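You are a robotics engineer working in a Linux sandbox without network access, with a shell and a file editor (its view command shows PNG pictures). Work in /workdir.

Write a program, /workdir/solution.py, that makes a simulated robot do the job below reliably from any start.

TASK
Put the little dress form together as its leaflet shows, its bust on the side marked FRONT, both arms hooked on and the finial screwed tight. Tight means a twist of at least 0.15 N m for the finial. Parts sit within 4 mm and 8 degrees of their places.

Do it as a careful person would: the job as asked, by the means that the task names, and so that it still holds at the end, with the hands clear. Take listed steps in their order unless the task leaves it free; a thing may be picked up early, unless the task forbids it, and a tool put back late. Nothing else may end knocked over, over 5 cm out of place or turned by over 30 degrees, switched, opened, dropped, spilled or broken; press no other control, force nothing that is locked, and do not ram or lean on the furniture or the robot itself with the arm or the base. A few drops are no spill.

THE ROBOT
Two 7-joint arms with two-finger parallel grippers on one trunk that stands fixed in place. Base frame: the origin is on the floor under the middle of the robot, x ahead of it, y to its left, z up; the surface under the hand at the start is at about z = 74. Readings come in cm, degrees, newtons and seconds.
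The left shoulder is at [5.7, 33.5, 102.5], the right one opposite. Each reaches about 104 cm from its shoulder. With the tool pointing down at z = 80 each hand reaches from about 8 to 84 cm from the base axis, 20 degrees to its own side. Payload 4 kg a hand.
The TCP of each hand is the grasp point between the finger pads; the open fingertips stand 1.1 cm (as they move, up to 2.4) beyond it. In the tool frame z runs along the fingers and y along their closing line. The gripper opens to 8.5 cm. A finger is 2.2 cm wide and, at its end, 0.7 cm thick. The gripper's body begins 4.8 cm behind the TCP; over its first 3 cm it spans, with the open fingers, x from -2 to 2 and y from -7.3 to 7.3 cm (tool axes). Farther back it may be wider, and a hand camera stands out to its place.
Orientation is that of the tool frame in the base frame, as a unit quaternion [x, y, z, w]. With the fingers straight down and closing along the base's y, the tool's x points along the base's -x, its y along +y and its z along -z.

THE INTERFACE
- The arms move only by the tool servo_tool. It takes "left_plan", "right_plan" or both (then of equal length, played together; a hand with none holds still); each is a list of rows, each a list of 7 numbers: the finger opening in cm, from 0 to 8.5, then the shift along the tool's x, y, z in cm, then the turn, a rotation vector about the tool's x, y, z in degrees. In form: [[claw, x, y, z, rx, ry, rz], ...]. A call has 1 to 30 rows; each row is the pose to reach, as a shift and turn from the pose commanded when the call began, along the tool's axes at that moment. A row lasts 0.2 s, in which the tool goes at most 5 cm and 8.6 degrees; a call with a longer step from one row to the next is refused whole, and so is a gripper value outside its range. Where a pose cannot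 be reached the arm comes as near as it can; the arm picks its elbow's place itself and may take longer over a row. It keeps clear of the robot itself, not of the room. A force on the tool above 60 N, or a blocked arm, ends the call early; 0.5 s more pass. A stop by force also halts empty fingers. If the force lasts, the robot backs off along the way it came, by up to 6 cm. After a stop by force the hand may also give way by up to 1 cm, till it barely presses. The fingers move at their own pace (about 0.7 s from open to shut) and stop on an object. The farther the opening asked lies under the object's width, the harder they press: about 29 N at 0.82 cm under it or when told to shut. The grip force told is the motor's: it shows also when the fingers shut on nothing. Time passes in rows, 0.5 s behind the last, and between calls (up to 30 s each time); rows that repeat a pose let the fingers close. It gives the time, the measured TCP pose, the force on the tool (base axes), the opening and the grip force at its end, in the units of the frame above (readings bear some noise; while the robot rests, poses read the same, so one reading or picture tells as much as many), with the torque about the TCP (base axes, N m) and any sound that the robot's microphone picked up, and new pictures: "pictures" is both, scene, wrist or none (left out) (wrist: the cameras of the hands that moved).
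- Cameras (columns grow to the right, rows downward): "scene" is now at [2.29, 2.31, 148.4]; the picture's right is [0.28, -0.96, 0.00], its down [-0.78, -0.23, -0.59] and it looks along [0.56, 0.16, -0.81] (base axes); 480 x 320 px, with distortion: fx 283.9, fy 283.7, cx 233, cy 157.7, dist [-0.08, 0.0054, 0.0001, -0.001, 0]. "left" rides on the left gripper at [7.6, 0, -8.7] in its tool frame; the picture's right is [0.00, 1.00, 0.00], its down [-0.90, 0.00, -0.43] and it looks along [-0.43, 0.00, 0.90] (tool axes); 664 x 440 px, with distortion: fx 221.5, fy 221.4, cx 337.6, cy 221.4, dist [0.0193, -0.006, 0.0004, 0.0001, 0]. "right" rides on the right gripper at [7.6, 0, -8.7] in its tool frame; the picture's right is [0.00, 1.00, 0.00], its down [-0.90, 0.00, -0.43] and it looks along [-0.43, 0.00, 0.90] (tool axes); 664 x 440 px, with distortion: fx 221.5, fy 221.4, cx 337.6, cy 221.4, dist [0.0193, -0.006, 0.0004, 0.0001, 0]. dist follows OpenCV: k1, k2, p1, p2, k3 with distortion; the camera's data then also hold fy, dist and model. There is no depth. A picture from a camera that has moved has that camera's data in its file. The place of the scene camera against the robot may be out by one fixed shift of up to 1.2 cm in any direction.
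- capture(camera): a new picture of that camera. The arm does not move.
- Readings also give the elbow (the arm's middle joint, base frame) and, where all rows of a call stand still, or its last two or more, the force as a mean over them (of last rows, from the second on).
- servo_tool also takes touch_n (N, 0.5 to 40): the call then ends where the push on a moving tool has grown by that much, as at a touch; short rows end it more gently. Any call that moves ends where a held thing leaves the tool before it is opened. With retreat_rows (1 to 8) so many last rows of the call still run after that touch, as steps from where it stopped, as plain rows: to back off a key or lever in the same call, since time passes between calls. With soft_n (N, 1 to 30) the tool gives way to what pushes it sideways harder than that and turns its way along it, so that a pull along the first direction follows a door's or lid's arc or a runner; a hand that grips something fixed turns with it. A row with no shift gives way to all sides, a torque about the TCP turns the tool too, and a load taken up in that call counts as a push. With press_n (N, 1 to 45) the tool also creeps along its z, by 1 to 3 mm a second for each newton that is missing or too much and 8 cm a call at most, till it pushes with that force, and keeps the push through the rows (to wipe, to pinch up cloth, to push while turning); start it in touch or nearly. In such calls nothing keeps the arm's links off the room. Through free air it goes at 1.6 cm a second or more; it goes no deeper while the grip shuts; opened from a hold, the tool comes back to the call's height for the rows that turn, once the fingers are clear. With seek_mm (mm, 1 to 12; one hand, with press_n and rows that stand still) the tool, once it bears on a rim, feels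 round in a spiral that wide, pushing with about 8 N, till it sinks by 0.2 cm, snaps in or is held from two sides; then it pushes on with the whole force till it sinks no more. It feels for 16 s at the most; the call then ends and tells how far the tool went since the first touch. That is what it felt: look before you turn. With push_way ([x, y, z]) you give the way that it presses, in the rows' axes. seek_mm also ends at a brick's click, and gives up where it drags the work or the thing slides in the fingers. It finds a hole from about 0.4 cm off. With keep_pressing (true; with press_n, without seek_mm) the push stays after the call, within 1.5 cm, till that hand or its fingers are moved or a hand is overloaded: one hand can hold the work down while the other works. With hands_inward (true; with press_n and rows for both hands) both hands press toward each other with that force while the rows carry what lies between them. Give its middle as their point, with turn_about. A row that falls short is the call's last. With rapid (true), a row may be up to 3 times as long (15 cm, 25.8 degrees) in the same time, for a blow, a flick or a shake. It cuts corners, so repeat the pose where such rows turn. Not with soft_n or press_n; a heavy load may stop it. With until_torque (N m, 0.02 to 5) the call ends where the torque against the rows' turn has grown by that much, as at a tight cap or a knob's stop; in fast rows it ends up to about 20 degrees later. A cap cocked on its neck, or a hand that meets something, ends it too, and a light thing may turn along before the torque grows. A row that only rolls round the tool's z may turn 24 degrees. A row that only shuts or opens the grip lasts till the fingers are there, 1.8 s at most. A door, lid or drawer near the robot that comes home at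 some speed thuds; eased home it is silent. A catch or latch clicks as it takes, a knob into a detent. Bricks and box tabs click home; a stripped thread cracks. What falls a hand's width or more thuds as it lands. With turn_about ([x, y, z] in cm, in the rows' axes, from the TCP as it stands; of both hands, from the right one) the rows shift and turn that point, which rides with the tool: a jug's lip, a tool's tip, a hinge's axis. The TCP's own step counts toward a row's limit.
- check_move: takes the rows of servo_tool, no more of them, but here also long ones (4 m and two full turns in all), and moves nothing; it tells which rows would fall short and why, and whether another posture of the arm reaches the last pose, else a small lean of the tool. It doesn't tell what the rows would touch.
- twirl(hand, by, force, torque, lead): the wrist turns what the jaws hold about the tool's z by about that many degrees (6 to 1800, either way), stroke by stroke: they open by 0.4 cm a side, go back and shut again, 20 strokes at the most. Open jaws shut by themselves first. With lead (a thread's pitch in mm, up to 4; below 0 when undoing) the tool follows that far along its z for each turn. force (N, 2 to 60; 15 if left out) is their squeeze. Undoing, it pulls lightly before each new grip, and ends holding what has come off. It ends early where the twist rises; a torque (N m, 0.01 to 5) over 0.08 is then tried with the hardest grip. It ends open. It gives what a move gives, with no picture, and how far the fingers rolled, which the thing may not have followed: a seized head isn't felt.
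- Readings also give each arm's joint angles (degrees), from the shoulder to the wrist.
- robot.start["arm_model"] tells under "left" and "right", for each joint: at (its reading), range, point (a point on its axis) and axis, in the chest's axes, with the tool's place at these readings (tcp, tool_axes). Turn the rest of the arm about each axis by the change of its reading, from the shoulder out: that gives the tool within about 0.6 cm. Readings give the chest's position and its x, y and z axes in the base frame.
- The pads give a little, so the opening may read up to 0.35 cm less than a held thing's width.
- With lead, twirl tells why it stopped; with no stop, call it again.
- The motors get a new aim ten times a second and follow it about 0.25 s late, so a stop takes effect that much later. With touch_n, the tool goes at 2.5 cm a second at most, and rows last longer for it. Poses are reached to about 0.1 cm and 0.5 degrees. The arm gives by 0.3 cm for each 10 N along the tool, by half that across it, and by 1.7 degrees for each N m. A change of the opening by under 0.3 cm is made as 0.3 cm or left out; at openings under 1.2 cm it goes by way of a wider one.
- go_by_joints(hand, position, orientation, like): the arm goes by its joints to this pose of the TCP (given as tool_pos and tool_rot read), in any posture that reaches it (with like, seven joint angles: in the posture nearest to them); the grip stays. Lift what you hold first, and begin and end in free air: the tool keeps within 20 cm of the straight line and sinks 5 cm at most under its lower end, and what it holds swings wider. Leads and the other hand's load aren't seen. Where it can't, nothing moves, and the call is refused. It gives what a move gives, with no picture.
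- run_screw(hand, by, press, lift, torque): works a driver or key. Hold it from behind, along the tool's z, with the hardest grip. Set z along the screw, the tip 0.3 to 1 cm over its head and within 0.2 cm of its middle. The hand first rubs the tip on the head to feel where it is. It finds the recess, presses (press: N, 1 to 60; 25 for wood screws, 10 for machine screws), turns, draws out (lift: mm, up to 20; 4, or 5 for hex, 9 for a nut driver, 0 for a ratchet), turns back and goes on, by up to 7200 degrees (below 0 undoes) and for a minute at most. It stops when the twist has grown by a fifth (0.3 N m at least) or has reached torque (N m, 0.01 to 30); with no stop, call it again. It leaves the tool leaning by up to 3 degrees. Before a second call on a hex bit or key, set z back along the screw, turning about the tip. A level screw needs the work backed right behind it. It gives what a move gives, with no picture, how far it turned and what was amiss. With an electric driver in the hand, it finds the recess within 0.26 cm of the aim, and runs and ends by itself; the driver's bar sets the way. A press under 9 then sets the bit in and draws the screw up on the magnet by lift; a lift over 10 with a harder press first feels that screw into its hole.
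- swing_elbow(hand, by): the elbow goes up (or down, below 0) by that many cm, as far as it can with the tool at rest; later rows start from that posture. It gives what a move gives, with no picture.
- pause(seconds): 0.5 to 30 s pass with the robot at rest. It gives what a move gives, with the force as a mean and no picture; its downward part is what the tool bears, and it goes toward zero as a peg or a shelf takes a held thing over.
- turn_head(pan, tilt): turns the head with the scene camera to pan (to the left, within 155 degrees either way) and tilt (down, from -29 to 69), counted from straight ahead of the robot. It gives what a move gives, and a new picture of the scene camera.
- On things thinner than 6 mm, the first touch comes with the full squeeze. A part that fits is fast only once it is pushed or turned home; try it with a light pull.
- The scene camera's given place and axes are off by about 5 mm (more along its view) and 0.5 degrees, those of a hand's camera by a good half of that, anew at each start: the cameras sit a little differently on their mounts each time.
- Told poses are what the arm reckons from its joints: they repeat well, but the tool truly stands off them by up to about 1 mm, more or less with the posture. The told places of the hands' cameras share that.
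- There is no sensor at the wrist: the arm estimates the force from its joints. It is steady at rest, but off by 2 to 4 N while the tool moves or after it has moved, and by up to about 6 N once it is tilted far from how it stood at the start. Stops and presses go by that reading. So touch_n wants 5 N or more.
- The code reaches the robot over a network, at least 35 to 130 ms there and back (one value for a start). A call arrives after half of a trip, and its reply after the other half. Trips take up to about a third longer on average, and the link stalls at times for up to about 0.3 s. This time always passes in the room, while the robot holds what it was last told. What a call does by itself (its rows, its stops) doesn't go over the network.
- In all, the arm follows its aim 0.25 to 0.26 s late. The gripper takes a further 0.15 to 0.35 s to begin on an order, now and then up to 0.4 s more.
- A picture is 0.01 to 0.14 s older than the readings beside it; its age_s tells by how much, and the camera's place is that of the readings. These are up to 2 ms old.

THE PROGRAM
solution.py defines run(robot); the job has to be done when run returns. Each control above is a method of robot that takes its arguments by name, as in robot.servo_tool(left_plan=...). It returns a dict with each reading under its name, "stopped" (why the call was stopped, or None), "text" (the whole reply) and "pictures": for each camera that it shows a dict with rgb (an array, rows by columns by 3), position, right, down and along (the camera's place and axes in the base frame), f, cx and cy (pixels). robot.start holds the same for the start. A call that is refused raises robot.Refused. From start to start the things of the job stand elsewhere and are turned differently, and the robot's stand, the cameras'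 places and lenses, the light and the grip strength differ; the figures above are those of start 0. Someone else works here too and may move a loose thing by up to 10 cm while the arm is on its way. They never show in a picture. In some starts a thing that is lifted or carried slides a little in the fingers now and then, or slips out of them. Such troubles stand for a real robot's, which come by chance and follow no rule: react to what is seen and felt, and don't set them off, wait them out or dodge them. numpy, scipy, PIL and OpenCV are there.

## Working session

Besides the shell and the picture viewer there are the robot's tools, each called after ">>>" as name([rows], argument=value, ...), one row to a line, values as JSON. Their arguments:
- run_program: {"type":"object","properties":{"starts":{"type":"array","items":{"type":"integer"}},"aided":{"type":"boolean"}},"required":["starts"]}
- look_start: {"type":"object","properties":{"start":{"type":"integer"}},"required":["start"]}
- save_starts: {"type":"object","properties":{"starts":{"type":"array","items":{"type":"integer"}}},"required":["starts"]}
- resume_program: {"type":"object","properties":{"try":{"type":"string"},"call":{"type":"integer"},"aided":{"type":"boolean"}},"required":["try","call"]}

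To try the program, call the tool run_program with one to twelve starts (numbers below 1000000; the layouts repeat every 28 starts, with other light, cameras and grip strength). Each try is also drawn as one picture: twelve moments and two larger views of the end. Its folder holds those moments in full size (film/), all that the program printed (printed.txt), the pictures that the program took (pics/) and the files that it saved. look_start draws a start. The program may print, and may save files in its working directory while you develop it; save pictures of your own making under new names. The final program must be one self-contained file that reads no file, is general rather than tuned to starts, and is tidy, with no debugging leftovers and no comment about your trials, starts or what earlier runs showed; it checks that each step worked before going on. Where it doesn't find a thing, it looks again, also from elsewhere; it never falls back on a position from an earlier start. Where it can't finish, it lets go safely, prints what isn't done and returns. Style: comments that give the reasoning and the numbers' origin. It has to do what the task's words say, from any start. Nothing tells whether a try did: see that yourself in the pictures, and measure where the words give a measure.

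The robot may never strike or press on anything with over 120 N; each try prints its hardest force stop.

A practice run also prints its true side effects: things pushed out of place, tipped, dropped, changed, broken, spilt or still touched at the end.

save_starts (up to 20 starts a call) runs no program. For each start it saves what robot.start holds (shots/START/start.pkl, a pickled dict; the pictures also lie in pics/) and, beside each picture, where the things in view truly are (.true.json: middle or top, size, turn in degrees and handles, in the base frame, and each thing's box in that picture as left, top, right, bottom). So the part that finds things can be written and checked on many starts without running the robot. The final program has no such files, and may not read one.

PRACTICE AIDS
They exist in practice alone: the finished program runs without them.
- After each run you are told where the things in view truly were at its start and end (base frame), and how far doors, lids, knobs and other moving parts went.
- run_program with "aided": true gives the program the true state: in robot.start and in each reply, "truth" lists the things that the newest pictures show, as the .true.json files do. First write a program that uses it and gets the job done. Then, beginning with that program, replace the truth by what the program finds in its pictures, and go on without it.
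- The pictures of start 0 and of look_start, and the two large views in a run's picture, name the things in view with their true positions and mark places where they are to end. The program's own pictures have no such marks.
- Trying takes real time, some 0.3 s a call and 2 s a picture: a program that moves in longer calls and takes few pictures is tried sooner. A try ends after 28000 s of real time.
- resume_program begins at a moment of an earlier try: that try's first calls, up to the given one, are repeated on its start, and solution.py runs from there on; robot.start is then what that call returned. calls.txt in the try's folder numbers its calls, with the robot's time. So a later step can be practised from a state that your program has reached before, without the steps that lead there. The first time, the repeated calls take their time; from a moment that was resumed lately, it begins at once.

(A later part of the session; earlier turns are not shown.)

```bash
cd /workdir; cat src/00_head.py src/10_solid.py src/12_hand.py src/14_kit.py
```

```text
import functools
import itertools
from collections import namedtuple

import cv2
import numpy as np
from scipy import ndimage
from scipy.spatial import ConvexHull, cKDTree
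from scipy.spatial.transform import Rotation

HANDS = ("left", "right")
OTHER = {"left": "right", "right": "left"}
SIDE = {"left": 1.0, "right": -1.0}
UP = np.array([0.0, 0.0, 1.0])


class Trouble(Exception):
    """A step did not work out; the text says what was seen or felt."""


# ---------------------------------------------------------------- poses
# A pose is a 4 x 4 matrix. Lengths are in cm and angles in degrees throughout.

def unit(v):
    return np.asarray(v, float) / np.linalg.norm(v)


def shift(x=0.0, y=0.0, z=0.0):
    pose = np.eye(4)
    pose[:3, 3] = x, y, z
    return pose


def turn(x=0.0, y=0.0, z=0.0):
    """The pose that turns by this rotation vector."""
    pose = np.eye(4)
    pose[:3, :3] = Rotation.from_rotvec([x, y, z], degrees=True).as_matrix()
    return pose


def inv(pose):
    out = np.eye(4)
    out[:3, :3] = pose[:3, :3].T
    out[:3, 3] = -pose[:3, :3].T @ pose[:3, 3]
    return out


def put(pose, points):
    """Points of a pose's own frame, given in its parent's frame."""
    return np.asarray(points, float) @ pose[:3, :3].T + pose[:3, 3]


def placed(pose, point):
    """The same axes at another place."""
    out = pose.copy()
    out[:3, 3] = point
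    return out


def six(pose):
    """Shift and rotation vector of a pose."""
    return np.r_[pose[:3, 3], Rotation.from_matrix(pose[:3, :3]).as_rotvec(degrees=True)]


def from_six(v):
    return shift(*v[:3]) @ turn(*v[3:])


def clean(pose):
    """A pose rid of rounding errors, which would grow each time that it is fitted anew."""
    return from_six(six(pose))


def gap(a, b):
    """Distance and angle between two poses."""
    d = six(inv(a) @ b)
    return np.linalg.norm(d[:3]), np.linalg.norm(d[3:])


def angle(u, v):
    return np.degrees(np.arccos(np.clip(unit(u) @ unit(v), -1, 1)))


def heading(v):
    return np.degrees(np.arctan2(v[1], v[0]))


def lean(head, tilt, flip=False):
    """Tool axes: fingers `tilt` off straight down, pointing towards `head`, closing level.

    The hand's camera is on the underside, or with `flip` on the upper side.
    """
    return turn(z=head) @ turn(y=180.0 - tilt) @ turn(z=180.0 * flip)


# ---------------------------------------------------------------- shapes

FABRIC, WOOD, BRASS, STEEL, DARK, RUBBER, CLOTH = range(7)


class Solid:
    """A thing made of convex pieces, each given as (material, corner points)."""

    def __init__(self, pieces):
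        self.pieces = [(material, np.asarray(points, float)) for material, points in pieces]
        self.materials, self.corners = zip(*self.pieces)
        self.planes = [np.unique(ConvexHull(c).equations.round(5), axis=0) for c in self.corners]
        self.centres = np.array([(c.max(0) + c.min(0)) / 2 for c in self.corners])
        self.radii = np.array([np.linalg.norm(c - m, axis=1).max()
                               for c, m in zip(self.corners, self.centres)])
        self.points = np.vstack(self.corners)
        self.middle = (self.points.max(0) + self.points.min(0)) / 2
        self.radius = np.linalg.norm(self.points - self.middle, axis=1).max()

    def distance(self, points, far=5.0, material=None):
        """A lower bound of each point's distance from it (below 0: inside), `far` at the most."""
        out = np.full(len(points), far)
        rows = np.flatnonzero(((points - self.middle) ** 2).sum(1) < (self.radius + far) ** 2)
        points = points[rows]
        for k, planes in enumerate(self.planes):
            near = ((points - self.centres[k]) ** 2).sum(1) < (self.radii[k] + far) ** 2
            if near.any() and material in (None, self.materials[k]):
                d = (points[near] @ planes[:, :3].T + planes[:, 3]).max(1)
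                out[rows[near]] = np.minimum(out[rows[near]], d)
        return out

    def hit(self, origin, rays):
        """How far along each unit ray it is first met (inf: never), and in which material."""
        depth = np.full(len(rays), np.inf)
        material = np.full(len(rays), -1)
        to = self.centres - origin
        near = (to ** 2).sum(1) - (rays @ to.T) ** 2 < self.radii ** 2
        for k in np.flatnonzero(near.any(0)):
            rows = np.flatnonzero(near[:, k])
            normals, offsets = self.planes[k][:, :3], self.planes[k][:, 3]
            slope = rays[rows] @ normals.T
            t = -(normals @ origin + offsets) / np.where(np.abs(slope) < 1e-9, 1e-9, slope)
            enter = np.where(slope <= -1e-9, t, -np.inf).max(1)
            leave = np.where(slope > -1e-9, t, np.inf).min(1)
            first = (enter < leave) & (enter > 0) & (enter < depth[rows])
            depth[rows[first]] = enter[first]
            material[rows[first]] = self.materials[k]
        return depth, material

    def skin(self):
        """Points all over its surface: 0.4 cm apart on a part, 0.8 cm on anything larger."""
        pitch, points = 0.4 if self.radius < 12.5 else 0.8, []
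        for corners in self.corners:
            for a, b, c in corners[ConvexHull(corners).simplices]:
                n = int(max(map(np.linalg.norm, (a - b, b - c, c - a))) / pitch) + 1
                i, j = np.triu_indices(n + 1)
                points.append(a + np.outer(i / n, b - a) + np.outer(1 - j / n, c - a))
        points = np.vstack(points)
        return points[np.unique(np.round(points / pitch), axis=0, return_index=True)[1]]


def skins(things):
    """Points all over these (solid, pose) pairs."""
    return np.vstack([np.zeros((0, 3))] + [put(pose, solid.skin) for solid, pose in things])


def box(x, y, z):
    """Corners of a box, from the two ends along each axis."""
    return np.array(list(itertools.product(x, y, z)), float)


def ring(z, rx, ry=None, power=2.0, count=32):
    """A level circle or superellipse."""
    t = np.arange(count) * 2 * np.pi / count
    x, y = (np.sign(w) * np.abs(w) ** (2 / power) for w in (np.cos(t), np.sin(t)))
    return np.c_[rx * x, (rx if ry is None else ry) * y, np.full(count, z)]


def square(z, half):
    return box((-half, half), (-half, half), (z,))


def stack(material, rings, breaks=()):
    """Pieces through a row of rings, cut at `breaks`, where the outline bends inwards."""
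    cuts = [0, *breaks, len(rings) - 1]
    return [(material, np.vstack(rings[a:b + 1])) for a, b in zip(cuts, cuts[1:])]


def turned(material, profile, breaks=(), count=32):
    """A body of revolution, from its (height, radius) pairs."""
    return stack(material, [ring(z, r, count=count) for z, r in profile], breaks)


def hole(outline):
    """The dark mouth of a hole, as a film on the face that it is in."""
    return [(DARK, np.vstack([outline - 0.004 * UP, outline + 0.004 * UP]))]


# ---------------------------------------------------------------- the hand

PAD = 1.1       # half a finger's width
OPEN = 8.5


def fingertip(opening):
    """How far the tips stand beyond the TCP: they swing on 5.7 cm links, from 1.1 (open) to 2.4."""
    return 2.42 - 5.5 * (1 - np.sqrt(1 - ((opening / 2 - 0.48) / 5.715) ** 2))


def pads(opening):
    tip, half = fingertip(opening), opening / 2
    return [(RUBBER, np.vstack([box((-PAD, PAD), (s * half, s * (half + 0.7)), (tip - 3.75, tip - 0.3)),
                                box((-0.95, 0.95), (s * half, s * (half + 0.5)), (tip,))])) for s in (-1, 1)]


@functools.lru_cache(maxsize=None)
def hand_shape(opening, with_pads=True, with_camera=True):
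    """The hand in its tool frame, as measured in side views taken by the other hand."""
    tip, half = fingertip(opening), opening / 2
    pieces = [box((-2, 2), (-2, 2), (-4.8,)), box((-2, 2), (-4.1, 4.1), (-8, -10))]
    pieces = [np.vstack(pieces), box((-5.2, -3), (-1.8, 1.8), (-11.8, -8.2)),
              np.vstack([ring(-9.9, 3.8, count=12), ring(-22, 3.9, count=12)])]
    if with_camera:
        pieces += [np.vstack([box((6.3, 9.5), (-1.5, 1.5), (-9.2, -10.6)), box((7, 8.6), (-1.5, 1.5), (-8.2, -11.4)),
                              box((3.5,), (-0.6, 0.6), (-12.3,))]), box((3.5, 7.6), (-4.7, 4.7), (-16.5, -12.8))]
    for s in (-1, 1):
        backing = box((-0.95, 0.95), (s * (half + 0.6), s * (half + 1.25)), (tip - 3.75, tip - 0.6))
        joint = box((-1.75, 1.75), (s * (half + 0.15), s * (half + 1.5)), (tip - 5.0, tip - 3.8))
        corner = box((-1.5, 1.5), (s * (half + 3.0),), (tip - 5.5, tip - 4.3))
        knuckle = box((-1.95, 1.95), (s * 0.7, s * 2.0), (-7.9,))
        elbow = box((-1.5, 1.5), (s * 3.5, s * 6.7), (-6.3 - 0.2 * opening, -7.0 - 0.25 * opening))
        pieces += [backing, np.vstack([joint, corner]), np.vstack([joint * (1.1, 1, 1), knuckle]),
                   np.vstack([corner, corner - (0, s * 1.2, 0), elbow])]
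    return Solid([(RUBBER, p) for p in pieces] + (pads(opening) if with_pads else []))


def hand_at(opening, **kinds):
    return hand_shape(round(float(np.clip(opening, 0, OPEN + 0.1)), 1), **kinds)


# ---------------------------------------------------------------- the kit
# Sizes come from fitting these shapes to close-up pictures of the parts. Each part's frame stands
# as in the finished form: z up, x towards FRONT, the origin in the middle of its underside.

FOOT_TOP = 2.6
TENON, COLLAR, SHAFT, POLE_TOP = 1.85, 6.23, 21.4, 23.2     # heights on the pole
HIP_TOP, WAIST_TOP, BUST_TOP, CAP_TOP = 4.6, 2.6, 8.0, 1.0
SOCKET_Y, SOCKET_TOP = 3.88, 5.65                            # on the bust
PEG, LIMB_Y = 1.36, 1.51    # an arm's origin is the root of its peg; the limb hangs at +y
THREAD, PITCH = 0.61, 0.1   # the finial meets its thread this far over the cap, and sinks so much a turn


def section(rows, breaks=(), power=2.5):
    """A padded section from its (height, half depth, half width) rows, with the pole's hole."""
    rings = [ring(z, rx, ry, power if ry > 2 else 2.0) for z, rx, ry in rows]
    return stack(FABRIC, rings, breaks) + hole(square(rows[-1][0], 0.58))


def bust_pieces():
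    pieces = section([(0, 2.22, 3.13), (1.35, 2.5, 3.4), (2.65, 2.57, 3.48), (4.15, 2.31, 3.4), (5.45, 1.79, 3.25),
                      (6.25, 1.49, 2.79), (6.95, 1.35, 1.58), (7.25, 1.3, 1.38), (BUST_TOP, 1.3, 1.33)], [6])
    for s in (-1, 1):
        aside = np.array([0, s * SOCKET_Y, 0])
        pieces += [(BRASS, box((-0.54, 0.54), (-0.54, 0.54), (4.05, SOCKET_TOP)) + aside)]
        pieces += hole(square(SOCKET_TOP, 0.4) + aside)
        breast = [ring(0, 1.45 * r, r, count=12)[:, ::-1] + (x, s * 1.35, 2.7)
                  for x, r in ((1.8, 1.45), (2.75, 0.75), (3.08, 0.25))]
        pieces += stack(FABRIC, breast)
    return pieces


def arm_pieces():
    limb = [(-9.42, 0.3), (-9.17, 0.58), (-7, 0.66), (-5, 0.76), (-3.8, 0.77), (-1.5, 0.89), (0.18, 0.87), (0.88, 0.3)]
    shoulder = np.vstack([box((-0.75, 0.75), (-0.46, 1.57), (0, 0.72)), box((-0.75, 0.75), (0.51,), (0.9,))])
    return (stack(FABRIC, [ring(z, r, count=20) + (0, LIMB_Y, 0) for z, r in limb], [4]) + [(FABRIC, shoulder)]
            + stack(BRASS, [square(-PEG, 0.18), square(0.18 - PEG, 0.29), square(0, 0.29)]))


SHAPES = {
    "foot": Solid(turned(WOOD, [(0, 5.66), (0.2, 5.72), (0.96, 5.78), (1.33, 5.4)], count=48)
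                  + turned(WOOD, [(1.33, 2.3), (1.6, 1.9), (FOOT_TOP, 1.85)], [1]) + hole(square(FOOT_TOP, 0.64))
                  + [(BRASS, box((3.08, 4.7), (-2, 2), (1.33, 1.36)))]),       # the FRONT plate
    "pole": Solid(stack(STEEL, [square(0, 0.35), square(0.15, 0.49), square(TENON, 0.49)])
                  + turned(WOOD, [(TENON, 1.2), (2.25, 1.2), (2.63, 0.79), (3.67, 1.11), (5.01, 0.79),
                                  (5.62, 1.74), (COLLAR, 1.74)], [2, 4], 24)
                  + stack(STEEL, [square(COLLAR, 0.49), square(SHAFT - 0.2, 0.49), square(SHAFT, 0.3)])
                  + turned(STEEL, [(SHAFT, 0.24), (POLE_TOP - 0.2, 0.24), (POLE_TOP, 0.1)], count=12)),
    "hip": Solid(section([(0, 2.55, 3.89), (1, 2.64, 4.06), (2, 2.63, 4.08), (3.3, 2.49, 3.76),
                          (HIP_TOP, 2.18, 3.17)])),
    "waist": Solid(section([(0, 2.18, 3.13), (1.3, 2.01, 2.87), (WAIST_TOP, 2.18, 3.13)], [1], 2.42)),
    "bust": Solid(bust_pieces()),
    "arm": Solid(arm_pieces()),
    "cap": Solid(turned(WOOD, [(0, 1.41), (CAP_TOP, 1.41)]) + hole(ring(CAP_TOP, 0.35, count=16))),
    "finial": Solid(turned(BRASS, [(0, 0.88), (0.3, 0.88), (0.6, 0.68), (1.22, 1.23), (1.93, 1.23), (2.3, 1.08),
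                                   (2.9, 0.27)], [2])),
}

# The turn about its own z after which a part looks the same (0: any turn).
SYMMETRY = {"foot": 360, "pole": 90, "hip": 180, "waist": 180, "bust": 360, "arm": 360, "cap": 0, "finial": 0}
FRONTED = ("foot", "bust")      # these two nearly do after half a turn, but must not be mistaken

# The leaflet's order. For each kind: the part that takes it, and its place on that part.
ORDER = ("pole", "hip", "waist", "bust", "arm 1", "arm 2", "cap", "finial")
HEIGHTS = np.cumsum([COLLAR, HIP_TOP, WAIST_TOP, BUST_TOP, CAP_TOP])
SEATS = {kind: ("pole", shift(z=z)) for kind, z in zip(("hip", "waist", "bust", "cap", "finial"), HEIGHTS)}
SEATS.update(pole=("foot", shift(z=FOOT_TOP - TENON)), arm=("bust", shift(0, SOCKET_Y, SOCKET_TOP)))


def way_in(kind):
    """How far a part goes down from first meeting its host to its seat."""
    return {"pole": TENON, "arm": PEG}.get(kind) or POLE_TOP - SEATS[kind][1][2, 3]


# The ways in which a part rests on the table, each as the direction in its frame that points down.
STANDING = (0, 0, -1)
RESTS = {"pole": [(1, 0, 0.085)], "arm": [(1, -0.115, -0.034), (-1, -0.115, -0.034)]}


def resting(kind, down):
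    """The pose of a part that rests that way up on the plane z = 0, its middle over the origin."""
    pose = np.eye(4)
    pose[:3, :3] = Rotation.align_vectors([-UP], [unit(down)])[0].as_matrix()
    x, y, _ = put(pose, SHAPES[kind].middle)
    return shift(-x, -y, -put(pose, SHAPES[kind].points)[:, 2].min()) @ pose


# A grasp: the tool's pose in the part's frame, the part's width there, how much it is disliked,
# and whether the part can be put in its place with it.
Grasp = namedtuple("Grasp", "tool width cost final")


def grasps(frame, width, behind, heads, styles):
    """Grasps from the +z side of `frame`, whose z axis runs through the places that are gripped.

    The pads' lowest corners come to its plane z = 0, `behind` short of that axis. Each style is
    (tilt, flip, cost, final). Grasps with which the hand would run into the part are left to the
    collision check.
    """
    return [Grasp(frame @ turn(z=head) @ shift(x=-(behind if tilt else PAD)) @ lean(0, tilt, flip)
                  @ shift(x=PAD if flip else -PAD, z=-fingertip(width)), width, cost, final)
            for head in heads for tilt, flip, cost, final in styles]


def carrying(tilts):
    """Styles that only serve to move a part: the more upright the hand, the better."""
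    return [(tilt, flip, tilt / 30, False) for tilt in tilts for flip in ((False, True) if tilt else (False,))]


ALL_ROUND = range(0, 360, 15)
# The pole must pass the box on the hand's back, which takes a tilt of 40 degrees or more, with
# the camera on the other side.
SLIDING = [(44, False, 0, True), (52, False, 1, True)]
GRASPS = {
    "pole": sum((grasps(turn(z=roll) @ shift(0.95, 0, z) @ turn(y=-90), 1.0, 0.3, [180],
                        [(45, True, 0.0 + extra, True), (35, True, 0.4 + extra, True), (22, True, 1.2 + extra, True)])
                 + grasps(turn(z=roll) @ shift(0.95, 0, z) @ turn(y=-90), 1.0, 0.6, [0, 180], carrying((0, 20, 40)))
                 for roll in (0, 90, 180, 270) for z, extra in ((11.5, 0), (13.5, 0.6), (9.5, 0.6))), []),
    "hip": grasps(shift(z=0.35), 5.3, 0.2, [90, -90], SLIDING) + grasps(shift(z=0.7), 5.3, 0.5, [90, -90], carrying((0, 20, 35))),
    "waist": grasps(shift(z=0.3), 4.4, -0.2, [90, -90], SLIDING) + grasps(shift(z=0.3), 4.4, 0.2, [90, -90], carrying((0, 20, 35))),
    "bust": grasps(shift(z=7.15), 2.65, 0.5, range(0, 360, 15),
                   [(0, False, 0.3, True), (15, False, 0, True), (15, True, 0.3, True), (28, False, 0.3, True),
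                    (28, True, 0.6, True), (40, False, 1.2, True)]),
    "arm": sum((grasps(turn(y=-90 * s) @ shift(s * z, LIMB_Y, -0.55), 1.55, 0.5, [0, 180], carrying((0, 20, 40)))
                for s in (1, -1) for z in (-5.0,)), [])
           + grasps(shift(0, LIMB_Y, -1.9), 1.8, 0.4, [-90], [(50, True, 0, True), (35, True, 0.2, True), (50, False, 0.5, True)]),
    "cap": grasps(shift(z=0.15), 2.8, 0.5, ALL_ROUND,
                  [(0, False, 0.2, True), (15, False, 0, True), (15, True, 0.2, True), (28, False, 0.5, True),
                   (28, True, 0.7, True)]),
    # With the camera on top the last joint is in mid-range, which leaves it room for the strokes.
    "finial": grasps(shift(z=0.75), 2.45, 0.9, ALL_ROUND, [(15, True, 0, True), (24, True, 0.6, True)] + carrying((0, 20))),
    # The foot is only ever held still, by its boss, with the hand low enough to pass under the hip.
    "foot": grasps(shift(z=1.65), 3.7, -0.3, ALL_ROUND, [(62, True, 0, False), (69, True, 0.2, False), (55, True, 0.4, False)]),
}


class Thing:
    """A part of the kit, and what is known of it."""

    def __init__(self, name, kind):
        self.name, self.kind, self.solid = name, kind, SHAPES[kind]
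        self.pose = None                # in the base frame, when last seen; None while it is lost or held
        self.fitted = kind == "foot"    # it is part of the form

    @property
    def middle(self):
        return put(self.pose, self.solid.middle)
```

```bash
cd /workdir; cat src/20_view.py src/22_fit.py
```

```text
# ---------------------------------------------------------------- pictures

# Colours as (least, most) of log red/green, log blue/green and log green, each taken against the
# table's colour in the same picture, which cancels exposure and colour cast. Read off close-ups.
COLOURS = np.array([
    [(0.13, 0.27), (-0.16, 0.05), (-0.8, 0.6)],     # fabric
    [(0.27, 1.2), (-0.35, 0.2), (-2.5, -0.15)],     # dark wood
    [(0.1, 0.9), (-3.0, -0.35), (-1.5, 0.6)],       # brass
    [(0.08, 0.22), (0.04, 0.25), (-1.0, 0.9)],      # steel
    [(-0.5, 1.0), (-1.0, 0.6), (-5.0, -0.8)],       # a hole
    [(-0.2, 0.3), (-0.2, 0.35), (-5.0, -0.7)],      # the black fingers
    [(-0.06, 0.035), (-0.07, 0.06), (-1.1, 0.5)],   # the table, lit or in shade
])


def resemblance(relative, material):
    """How much colours, divided by the table's, look like a material (0 to 1)."""
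    log = np.log(np.maximum(relative, 0.02))
    value = np.stack([log[..., 0] - log[..., 1], log[..., 2] - log[..., 1], log[..., 1]], -1)
    limits = COLOURS[np.asarray(material, int)]
    if limits.ndim == 3:
        limits = limits[:, None]
    beyond = np.maximum(0, np.maximum(limits[..., 0] - value, value - limits[..., 1]))
    return np.exp(-((beyond / (0.05, 0.08, 0.25)) ** 2).sum(-1))


def table_colour(rgb):
    """The colour of the table: the middle one of the greenest large part of a picture."""
    small = cv2.resize(rgb, None, fx=0.125, fy=0.125, interpolation=cv2.INTER_AREA).reshape(-1, 3)
    small = small[small[:, 1] > 0.55 * np.percentile(small[:, 1], 70)] + 1
    green = np.log(small[:, 1] / small[:, 0])
    return np.median(small[green > np.percentile(green, 96) - 0.05], axis=0)


class View:
    """One picture, with the camera's data. `mount` is the shared correction of its camera."""

    def __init__(self, picture, mount, tool=None, opening=OPEN):
        self.rgb = picture["rgb"].astype(np.float32)
        self.cloth = table_colour(self.rgb)
        told = np.column_stack([picture["right"], picture["down"], picture["along"]])
        self.told = shift(*picture["position"])
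        self.told[:3, :3] = Rotation.from_matrix(told).as_matrix()
        self.focus = np.array([picture["f"], picture["fy"]])
        self.centre = np.array([picture["cx"], picture["cy"]])
        self.dist = np.asarray(picture["dist"], float)
        self.mount, self.tool, self.opening = mount, tool, opening
        self.drift = np.zeros(6)    # a correction for this one picture: the arm is told to 1 mm only
        self.hides = []             # (solid, pose) of the hands, which may stand in front

    @property
    def pose(self):
        return self.told @ from_six(self.mount + self.drift)

    def to_pixels(self, flat):
        """Pixels of points on the plane one unit before the lens (OpenCV's lens model)."""
        k1, k2, p1, p2, k3 = self.dist
        x, y = flat[..., 0], flat[..., 1]
        r = x * x + y * y
        grow = 1 + r * (k1 + r * (k2 + r * k3))
        return np.stack([x * grow + 2 * p1 * x * y + p2 * (r + 2 * x * x),
                         y * grow + p1 * (r + 2 * y * y) + 2 * p2 * x * y], -1) * self.focus + self.centre

    def to_flat(self, pixels):
        flat = (pixels - self.centre) / self.focus
        for _ in range(6):
            flat = flat + (pixels - self.to_pixels(flat)) / self.focus
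        return flat

    def project(self, points, border=2):
        """Pixels of points of the base frame, and which of them are in the picture."""
        seen = put(inv(self.pose), points)
        flat = seen[..., :2] / np.maximum(seen[..., 2:], 1e-3)
        pixels = self.to_pixels(np.clip(flat, -1.8, 1.8))
        size = np.array(self.rgb.shape[1::-1])
        return pixels, (seen[..., 2] > 1) & ((pixels >= border) & (pixels < size - 1 - border)).all(-1)

    def rays(self, flat):
        rays = np.c_[flat, np.ones(len(flat))] @ self.pose[:3, :3].T
        return rays / np.linalg.norm(rays, axis=1)[:, None]

    def at_height(self, pixels, z):
        """Where the sight lines of these pixels reach the height z."""
        rays, eye = self.rays(self.to_flat(np.atleast_2d(pixels))), self.pose[:3, 3]
        return eye + rays * ((z - eye[2]) / np.minimum(rays[:, 2], -1e-3))[:, None]

    def cast(self, flat, things):
        """Depth, material and index of the first of `things` on each sight line."""
        rays, eye = self.rays(flat), self.pose[:3, 3]
        depth, material, index = np.full(len(rays), np.inf), np.full(len(rays), -1), np.full(len(rays), -1)
        for k, (solid, pose) in enumerate(things):
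            d, m = solid.hit(put(inv(pose), eye), rays @ pose[:3, :3])
            first = d < depth
            depth[first], material[first], index[first] = d[first], m[first], k
        return depth, material, index

    def sample(self, image, pixels):
        pixels = np.asarray(pixels, np.float32)
        return np.stack([ndimage.map_coordinates(layer, [pixels[..., 1], pixels[..., 0]], order=1, mode="nearest")
                         for layer in np.moveaxis(np.atleast_3d(image), 2, 0)], -1)


def outline(view, solid, pose, others, spacing=2.5):
    """The points of a solid's outline that the view ought to show as edges.

    Gives the points in the solid's frame, their outward directions in the picture, their
    materials, and the pieces' corners that they lie between.
    """
    in_camera = inv(view.pose) @ pose
    found = []
    for k, corners in enumerate(solid.corners):
        seen = put(in_camera, corners)
        if seen[:, 2].min() < 0.5:
            continue
        flat = seen[:, :2] / seen[:, 2:]
        a = cv2.convexHull(flat.astype(np.float32) * 200, returnPoints=False)[:, 0]
        b = np.roll(a, -1)
        side = flat[b] - flat[a]
        length = np.linalg.norm(side, axis=1) + 1e-12
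        run = np.r_[0, np.cumsum(length)]
        count = int(np.clip(run[-1] * view.focus[0] / spacing, 8, 400))
        at = (np.arange(count) + 0.5) * run[-1] / count
        e = np.searchsorted(run, at) - 1
        t = (at - run[e]) / length[e]
        t = t * seen[a[e], 2] / (t * seen[a[e], 2] + (1 - t) * seen[b[e], 2])    # undo the perspective
        found.append(np.c_[corners[a[e]] + t[:, None] * (corners[b[e]] - corners[a[e]]),
                           side[e, 1] / length[e], -side[e, 0] / length[e],
                           np.full(count, solid.materials[k]), np.full(count, k), a[e], b[e], t])
    found = np.vstack(found) if found else np.zeros((0, 10))
    found = found[view.project(put(pose, found[:, :3]), border=6)[1]]
    seen, normal, material = put(in_camera, found[:, :3]), found[:, 3:5], found[:, 5]
    flat, distance = seen[:, :2] / seen[:, 2:], np.linalg.norm(seen, axis=1)
    things = [(solid, pose), *others, *view.hides]
    # An edge shows if its own material lies inside it, and something else, farther off, outside.
    keep = np.ones(len(found), bool)
    for step in (-2.0, -0.7, 0.7, 2.5):
        rows = np.flatnonzero(keep)
        depth, met, index = view.cast(flat[rows] + normal[rows] * step / view.focus[0], things)
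        if step < 0:
            keep[rows] = (index == 0) & (met == material[rows])
        else:
            slack = 0.25 + 3 * step * distance[rows] / view.focus[0]
            keep[rows] = (met != material[rows]) & (depth > distance[rows] - slack)
    return found[keep]


# Brightness edges also come from shadows, so the two colour differences count three times as much.
OPPONENT = np.array([[0.35, 0.45, 0.2], [3.0, -3.0, 0.0], [-0.75, -0.75, 1.5]]).T


def find_edges(view, pixels, normal, material, reach):
    """How far out along its normal each outline point's edge is seen (px), and how clearly (0 to 1)."""
    steps = np.arange(-reach - 3, reach + 3.01, 0.5)
    along = np.c_[-normal[:, 1], normal[:, 0]]
    line = pixels[:, None] + steps[:, None] * normal[:, None]
    colour = sum(view.sample(view.rgb, line + s * along[:, None]) for s in (-1.0, 0.0, 1.0)) / 3
    fitting = resemblance(colour / view.cloth, material)
    value = colour @ OPPONENT
    n = len(steps) - 12
    inner, outer = (sum(value[:, k:k + n] for k in ks) / 3 for ks in ((3, 4, 5), (7, 8, 9)))
    strength = np.linalg.norm(outer - inner, axis=2)
    inside, outside = (sum(fitting[:, k:k + n] for k in ks) / 3 for ks in ((1, 2, 3), (9, 10, 11)))
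    score = np.sqrt(strength) * (0.1 + inside) * (1.3 - outside) * np.exp(-0.5 * (steps[6:-6] / reach) ** 2)
    peak = np.ones_like(score, bool)
    peak[:, 1:] &= strength[:, 1:] >= strength[:, :-1]
    peak[:, :-1] &= strength[:, :-1] >= strength[:, 1:]
    peak[:, [0, -1]] = False
    best, rows = (score * peak).argmax(1).clip(1, n - 2), np.arange(len(score))
    low, top, high = (strength[rows, best + k] for k in (-1, 0, 1))
    offset = steps[6 + best] + 0.25 * (high - low) / np.maximum(2 * top - low - high, 1e-3)
    clear = peak[rows, best] * np.clip((top / view.cloth[1] - 0.05) / 0.12, 0, 1)
    return offset.clip(-reach, reach), clear * np.clip(0.2 + 1.6 * inside[rows, best], 0, 1)


# ---------------------------------------------------------------- fitting shapes to pictures

class Fit:
    """A solid whose pose is sought near `pose`.

    It may shift along and turn about the axes of the frame `about`, by `slack` (six standard
    deviations). `support` is then the share of its outline that was found where it belongs,
    `seen` the length of that outline in sample points.
    """

    def __init__(self, solid, pose, about, slack):
        self.solid, self.start, self.about = solid, clean(pose), clean(about)
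        self.slack = np.asarray(slack, float)
        self.change = np.zeros(6)
        self.support, self.seen = 0.0, 0

    @property
    def pose(self):
        return self.about @ from_six(self.change) @ inv(self.about) @ self.start


EDGE_NOISE = 2.0    # px; far above the true scatter, since neighbouring points err together
MOUNT_SLACK = np.array([0.3, 0.3, 0.5, 0.35, 0.35, 0.35])   # how far off a hand's camera may be told
DRIFT_SLACK = np.array([0.12, 0.12, 0.12, 0.1, 0.1, 0.1])   # and how far one arm from the other


def edge_rows(view, solid, pose, others, reach):
    """Outline points in the base frame, their misses and weights, and the miss per cm of shift."""
    found = outline(view, solid, pose, others)
    points, normal = put(pose, found[:, :3]), found[:, 3:5]
    if not len(points):
        return points, np.zeros(0), np.zeros(0), points
    miss, weight = find_edges(view, view.project(points)[0], normal, found[:, 5], reach)
    seen = put(inv(view.pose), points)
    slope = np.c_[normal, -(normal * seen[:, :2]).sum(1) / seen[:, 2]] * view.focus[0] / seen[:, 2:]
    return points, miss, weight, slope @ view.pose[:3, :3].T


def motion_columns(frame, points, slope):
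    """The change of the misses with a shift along and a turn about the axes of `frame`."""
    slope = slope @ frame[:3, :3]
    return np.c_[slope, np.radians(np.cross(put(inv(frame), points), slope))]


def adjust(fits, views, reaches, others=(), mounts=(), drifts=()):
    """Moves the fits, and these mounts and drifts, till the outlines lie on the pictures' edges.

    One round for each of `reaches`, the distance in px within which edges are sought. For a
    mount the open finger pads count too: they tie the camera to the hand.
    """
    cameras = [*mounts, *drifts]
    count = len(fits) + len(cameras)
    slack = np.concatenate([fit.slack for fit in fits] + [MOUNT_SLACK] * len(mounts) + [DRIFT_SLACK] * len(drifts))
    for reach in reaches:
        blocks, misses, weights, owners = [], [], [], []
        for view in views:
            own = [k for k, camera in enumerate(cameras, len(fits)) if camera is view.mount or camera is view.drift]
            for k in range(-1 if own and mounts else 0, len(fits)):
                if k < 0:
                    hides, view.hides = view.hides, [(hand_at(view.opening, with_pads=False, with_camera=False), view.tool)]
                    points, miss, weight, slope = edge_rows(view, Solid(pads(view.opening)), view.tool, (), reach)
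                    view.hides = hides
                else:
                    rest = [(f.solid, f.pose) for f in fits if f is not fits[k]]
                    points, miss, weight, slope = edge_rows(view, fits[k].solid, fits[k].pose, [*rest, *others], reach)
                block = np.zeros((len(miss), count, 6))
                if k >= 0:
                    block[:, k] = motion_columns(fits[k].about @ shift(*fits[k].change[:3]), points, slope)
                if own:
                    block[:, own[0]] = -motion_columns(view.pose, points, slope)
                blocks.append(block.reshape(len(miss), 6 * count))
                misses.append(miss), weights.append(weight), owners.append(np.full(len(miss), k))
        slopes, miss, weight, owner = map(np.concatenate, (blocks, misses, weights, owners))
        now = np.concatenate([fit.change for fit in fits] + cameras)
        step = np.zeros(6 * count)
        for width in np.geomspace(reach, max(0.6, 0.22 * reach), 6):      # ever harder on stray edges
            w = weight / (1 + ((miss - slopes @ step) / width) ** 2) ** 2 / EDGE_NOISE ** 2
            step = np.linalg.solve(slopes.T @ (slopes * w[:, None]) + np.diag(slack ** -2),
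                                   slopes.T @ (w * miss) - now / slack ** 2)
        good = (np.abs(miss - slopes @ step) < 1.0) & (weight > 0.25)
        for k, fit in enumerate(fits):
            fit.change += step[6 * k:6 * k + 6]
            fit.seen = int((owner == k).sum())
            fit.support = good[owner == k].sum() / (fit.seen + 3)
        for k, camera in enumerate(cameras, len(fits)):
            camera += step[6 * k:6 * k + 6]


def on_table(kind, pose, loose=1.0):
    """A fit for a part on the table. Long parts may lie rolled, or with an end on something."""
    solid = SHAPES[kind]
    middle = put(pose, solid.middle)
    spin = 12 * loose if SYMMETRY[kind] else 0.01
    if pose[2, 2] > 0.95:
        return Fit(solid, pose, shift(*middle), [loose, loose, 0.05, 0.05, 0.05, spin])
    about = shift(*middle) @ turn(z=heading(pose[:3, 2]))
    return Fit(solid, pose, about, [loose, loose, 0.2, 0.5 if kind == "pole" else 3, 1.5, 12 * loose])


def better_reversed(solid, pose, views, others):
    """By how much the support of a part with a front grows if it is taken to face the other way."""
    fits = [Fit(solid, pose @ turn(z=spin), pose, (0.15, 0.15, 0.1, 1, 1, 2)) for spin in (0, 180)]
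    for fit in fits:
        adjust([fit], views, (4, 3, 2), others)
    return fits[1].support - fits[0].support
```

```bash
cd /workdir; cat src/24_survey.py src/30_chain.py
```

```text
# ---------------------------------------------------------------- finding things on the table

CELL = 0.4
GRID_X, GRID_Y = np.arange(26, 100, CELL), np.arange(-76, 72, CELL)
PART_LEVELS = (0.6, 1.5, 2.2, 3.8, 5.5, 7.4)        # heights over the table at which shapes are compared
LEVELS = (0.0, *PART_LEVELS, 10, 13, 16, 20)


class Hull:
    """What the views show of the space over the table, level by level.

    A place is empty if any view sees the table's colour through it. `full` is 1 elsewhere,
    `looks[material]` tells how much a place looks like that material in the views that see it.
    """

    def __init__(self, views, table, screens=()):
        self.table = table
        x, y = np.meshgrid(GRID_X, GRID_Y, indexing="ij")
        self.places = np.stack([np.stack([x, y, np.full_like(x, table + h)], -1) for h in LEVELS])
        shape = self.places.shape[:3]
        self.full, self.count, looks = np.ones(shape), np.zeros(shape), np.zeros((4, *shape))
        for view in views:
            relative = cv2.GaussianBlur(view.rgb, (0, 0), 0.8) / view.cloth
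            layers = np.dstack([resemblance(relative, m) for m in (FABRIC, WOOD, BRASS, STEEL, CLOTH)])
            layers[..., 4] = cv2.erode(cv2.GaussianBlur(layers[..., 4], (0, 0), 0.7), np.ones((2, 2)))
            pixels, inside = view.project(self.places)
            column, row = np.round(pixels[inside]).astype(int).T
            inside[inside] = free = ~covered(view, [*view.hides, *screens], 4)[row, column]
            values = layers[row[free], column[free]]
            self.full[inside] = np.minimum(self.full[inside], 1 - values[:, 4])
            looks[:, inside] += values[:, :4].T
            self.count[inside] += 1
        self.looks = looks / np.maximum(self.count, 1)

    def near(self, solid, pose, margin):
        """The cells over which a solid lies, or comes within `margin` of."""
        mask = np.ones(self.full.shape[1:], bool)
        i, j = np.round((put(pose, solid.skin)[:, :2] - (GRID_X[0], GRID_Y[0])) / CELL).astype(int).T
        mask[i.clip(0, len(GRID_X) - 1), j.clip(0, len(GRID_Y) - 1)] = False
        return ndimage.distance_transform_edt(mask) * CELL <= margin

    def matches(self, kind, allowed, taken):
        """The likeliest poses of a part, best first, with its middle over `allowed` cells.

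        A pose scores for cells inside the shape that are full and of the right material, and
        loses for full cells just around it. Cells that are `taken` by other parts do neither.
        """
        solid, found = SHAPES[kind], []
        rows, columns = (np.flatnonzero(allowed.any(axis)) for axis in (1, 0))
        if not len(rows):
            return []
        half = int(solid.radius / CELL) + 5
        window = np.s_[max(0, rows[0] - half):rows[-1] + half, max(0, columns[0] - half):columns[-1] + half]
        span = np.arange(-half, half + 1) * CELL
        full = (self.full * (self.count > 0) * ~taken)[(slice(None), *window)].astype(np.float32)
        for down in RESTS.get(kind, [STANDING]):
            rest, pairs, inner, outer = resting(kind, down), [], 0, 0
            for level, h in enumerate(PART_LEVELS, 1):
                points = put(inv(rest), np.array(list(itertools.product(span, span, [h]))))
                distance = solid.distance(points).reshape(len(span), -1)
                if distance.min() > 0:
                    continue
                for material in set(solid.materials) - {DARK}:
                    inside = solid.distance(points, material=material).reshape(distance.shape) <= 0.05
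                    if inside.any():
                        pairs.append((full[level] * (0.3 + 0.7 * self.looks[material, level][window]), inside, True))
                        inner += inside.sum()
                around = (ndimage.distance_transform_edt(distance > 0.05) * CELL - 1.0) ** 2 < 0.25
                pairs.append((full[level], around, False))
                outer += around.sum()
            period = 360 if down != STANDING else SYMMETRY[kind] or 1
            for yaw in np.arange(0, period, 4 if kind == "pole" else 12):
                spin = cv2.getRotationMatrix2D((half, half), float(yaw), 1.0)
                score = sum(cv2.filter2D(image.astype(np.float32), -1,
                                         cv2.warpAffine(mask.astype(np.float32), spin, mask.shape), borderType=0)
                            / (inner if inside else -1.6 * outer) for image, mask, inside in pairs)
                score = np.where(allowed[window], score, -1)
                for _ in range(2):
                    i, j = np.unravel_index(score.argmax(), score.shape)
                    place = self.places[0][window][i, j]
                    found.append((float(score[i, j]), shift(*place) @ turn(z=yaw) @ rest))
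                    score[max(0, i - 6):i + 7, max(0, j - 6):j + 7] = -1
        best = []
        for score, pose in sorted(found, key=lambda f: -f[0]):
            if score > 0.15 and len(best) < 6 and all(
                    np.linalg.norm(put(pose, solid.middle) - put(p, solid.middle)) > 2 or gap(pose, p)[1] > 40
                    for _, p in best):
                best.append((score, pose))
        return best


def covered(view, things, margin):
    """The pixels that these solids cover, or come within `margin` px of."""
    mask = np.zeros(view.rgb.shape[:2], np.uint8)
    for solid, pose in things:
        for corners in solid.corners:
            seen = put(inv(view.pose) @ pose, corners)
            if (seen[:, 2] > 0.3).sum() > 2:
                flat = seen[:, :2] / np.maximum(seen[:, 2:], 0.3)
                pixels = flat * view.focus + view.centre        # the lens bends by less than the margin
                cv2.fillConvexPoly(mask, cv2.convexHull(np.round(pixels).astype(np.int32)), 1)
    return cv2.dilate(mask, np.ones((2 * margin + 1,) * 2, np.uint8)) > 0


def best_views(views, point, count):
    """The views that show a place largest and clear of the hands."""
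    def remoteness(view):
        pixel, inside = view.project(point[None], border=12)
        if not inside[0] or view.cast(view.to_flat(pixel), view.hides)[0][0] < np.inf:
            return np.inf
        sight = point - view.pose[:3, 3]
        return np.linalg.norm(sight) / (0.5 + max(0, -unit(sight)[2]))
    return [view for view in sorted(views, key=remoteness)[:count] if remoteness(view) < np.inf]


def search(kind, hull, views, allowed, others):
    """The best pose of a part among the hull's matches, or None if none is borne out by its edges."""
    taken = np.zeros_like(allowed)
    for solid, pose in others:
        taken |= hull.near(solid, pose, 0.3)
    best, best_score = None, 0
    matches = hull.matches(kind, allowed & ~taken, taken)
    for score, pose in matches:
        fit = on_table(kind, pose)
        seeing = best_views(views, put(pose, fit.solid.middle), 3)
        if seeing and score > 0.6 * matches[0][0]:
            adjust([fit], seeing, (6, 4, 3, 2), others)
            if fit.support > 0.45 and fit.support + 0.5 * score > best_score:
                best, best_score = fit.pose, fit.support + 0.5 * score
    if best is not None and kind in FRONTED and better_reversed(SHAPES[kind], best, views, others) > 0:
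        return best @ turn(z=180)
    return best


class Room:
    """The table's height and bounds, and whatever stands on it that is not of the kit."""

    LEAFLET_SLOPE = np.radians(60)      # the leaflets lean back at 52 degrees to the table; this is safe

    def __init__(self, hull):
        self.table = hull.table
        blocked = hull.full[0] > 0.5
        middle_x, middle_y = (GRID_X > 35) & (GRID_X < 72), np.abs(GRID_Y + 10) < 45
        rows = ndimage.minimum_filter1d(blocked[:, middle_y].mean(1), 9, origin=-4)
        columns = blocked[middle_x].mean(0)
        self.back = min(GRID_X[(rows > 0.45) & (GRID_X > 70)], default=GRID_X[-1])
        self.left = min(GRID_Y[(columns > 0.9) & (GRID_Y > 30)], default=GRID_Y[-1])
        self.cells = ((GRID_X > 30) & (GRID_X < self.back - 0.8))[:, None] & (GRID_Y < self.left - 1.5)
        self.clutter = np.zeros((0, 3))

    def note_clutter(self, hull, parts):
        """Keeps what is full in the hull and is no known part, as points to stay clear of."""
        strange = self.cells.copy()
        for solid, pose in parts:
            strange &= ~hull.near(solid, pose, 1.7)
        full = np.logical_and.accumulate(hull.full[1:] > 0.6, axis=0) & strange
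        full &= ndimage.binary_opening(full[0], np.ones((3, 3)))
        rim = full & ~ndimage.binary_erosion(full, np.ones((3, 5, 5)), border_value=0)
        rim[:, ::2] = rim[:, :, ::2] = False
        points = hull.places[1:][rim]
        self.clutter = np.vstack([points, points + 0.7 * UP])

    def distance(self, points):
        """Of each point: the distance from the table, and from the wall and the leaflets."""
        x, y, z = np.moveaxis(points, -1, 0)
        behind = (self.back - x) * np.sin(self.LEAFLET_SLOPE) + (z - self.table) * np.cos(self.LEAFLET_SLOPE)
        return z - self.table, np.minimum(behind, self.left - y)


# ---------------------------------------------------------------- the arms' joints

class Chain:
    """The kinematics of one arm, from robot.start["arm_model"]."""

    def __init__(self, start, hand):
        model, axes, chest = start["arm_model"][hand], np.array(start["chest axes"]), start["chest position"]
        self.side, self.zero = SIDE[hand], np.array(model["at"])
        self.low, self.high = np.array(model["range"]).T
        self.points = np.array(model["point"]) @ axes + chest
        self.axes = np.array([unit(a) for a in np.array(model["axis"]) @ axes])
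        self.tool = shift(*(np.array(model["tcp"]) @ axes + chest))
        self.tool[:3, :3] = Rotation.from_matrix((np.array(model["tool_axes"]) @ axes).T).as_matrix()
        self.cross = np.array([np.cross(np.eye(3), a) for a in self.axes])
        self.wrist = put(inv(self.tool), self.points[5])

    def forward(self, joints):
        """For rows of joint angles: the tool's poses, and the joints' points and axes."""
        angles = np.radians(np.atleast_2d(joints) - self.zero)[..., None, None]
        turns = np.eye(3) + np.sin(angles) * self.cross + (1 - np.cos(angles)) * (self.cross @ self.cross)
        pose, points, axes = np.tile(np.eye(4), (len(turns), 1, 1)), [], []
        for k in range(7):
            points.append(pose[:, :3, :3] @ self.points[k] + pose[:, :3, 3])
            axes.append(pose[:, :3, :3] @ self.axes[k])
            pose[:, :3, :3] = pose[:, :3, :3] @ turns[:, k]
            pose[:, :3, 3] = points[k] - pose[:, :3, :3] @ self.points[k]
        return pose @ self.tool, np.stack(points, 1), np.stack(axes, 1)

    def solve(self, goal, seeds, rounds):
        """Joint angles that reach a pose with the least motion from each seed, as the arm does."""
        joints = np.array(seeds, float, ndmin=2)
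        for _ in range(rounds):
            poses, points, axes = self.forward(joints)
            turning = Rotation.from_matrix(goal[:3, :3] @ poses[:, :3, :3].transpose(0, 2, 1)).as_rotvec()
            error = np.c_[goal[:3, 3] - poses[:, :3, 3], 30 * turning]      # a radian weighs as 30 cm
            if np.abs(error).max() < 0.01:
                break
            slopes = np.concatenate([np.cross(axes, poses[:, None, :3, 3] - points), 30 * axes], 2)
            step = np.degrees(slopes @ np.linalg.solve(slopes.transpose(0, 2, 1) @ slopes + 2 * np.eye(6),
                                                       error[..., None]))[..., 0]
            joints += step * np.minimum(1, 35 / (np.abs(step).max(1, keepdims=True) + 1e-9))
            joints[:, 1::2] = joints[:, 1::2].clip(self.low[1::2], self.high[1::2])
        return joints, np.linalg.norm(error, axis=1) < 0.08

    def strain(self, goal):
        """A quick guess of how awkward a pose is, from the wrist's place; inf if out of reach.

        Upper arm and forearm span 73.5 cm. A hand that points back at its own shoulder is awkward.
        """
        line = put(goal, self.wrist) - self.points[1]
        span = np.linalg.norm(line)
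        if not 30 < span < 72.6:
            return np.inf
        return ((max(0, span - 66) / 5) ** 2 + (max(0, 42 - span) / 8) ** 2
                + (max(0, angle(line, goal[:3, 2]) - 100) / 20) ** 2)

    def postures(self, goal):
        """Postures that reach a pose with the elbow up and the wrist bent the usual way, best first."""
        line = put(goal, self.wrist) - self.points[1]
        seeds = np.array([[-self.side * heading(line) + 0.7 * swing, 40, swing, 75, roll, 65, 0]
                          for swing in (-50, -20, 15) for roll in (-70, 0, 70)])
        tools = self.forward(seeds)[0]
        seeds[:, 6] = [np.degrees(np.arctan2(t[:3, 1] @ goal[:3, 0] - t[:3, 0] @ goal[:3, 1],
                                             t[:3, 0] @ goal[:3, 0] + t[:3, 1] @ goal[:3, 1])) for t in tools]
        seeds[:, 6] *= np.sign(self.axes[6] @ self.tool[:3, 2])
        joints, reached = self.solve(goal, seeds, 25)
        joints[:, ::2] = (joints[:, ::2] + 180) % 360 - 180
        joints = joints[reached & (joints[:, 5] > 12) & (np.abs(joints[:, 4]) < 150) & self.within(joints)]
        room = np.minimum(joints - self.low, self.high - joints)
        cost = (((np.maximum(0, 35 - room) / 15) ** 2).sum(1) + ((joints[:, 2] + 20) / 45) ** 2
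                + (joints[:, 4] / 120) ** 2 + (np.maximum(0, 35 - joints[:, 5]) / 15) ** 2)
        return joints[np.argsort(cost)]

    def within(self, joints):
        return (np.minimum(joints - self.low, self.high - joints) > (4, 4, 4, 7, 4, 2, 5)).all(-1)

    def follow(self, joints, poses):
        """The postures along a row of poses, or None if a joint runs out on the way."""
        path = []
        for pose in poses:
            (joints,), (reached,) = self.solve(pose, joints, 8)
            if not (reached and self.within(joints)):
                return None
            path.append(joints)


def between(start, goal, step=4.0, twist=8.0):
    """Poses along the straight way to a goal, at most `step` cm and `twist` degrees apart."""
    change = six(inv(start) @ goal)
    count = max(1, int(np.ceil(max(np.linalg.norm(change[:3]) / step, np.linalg.norm(change[3:]) / twist))))
    return [start @ from_six(change * k / count) for k in range(1, count + 1)]
```

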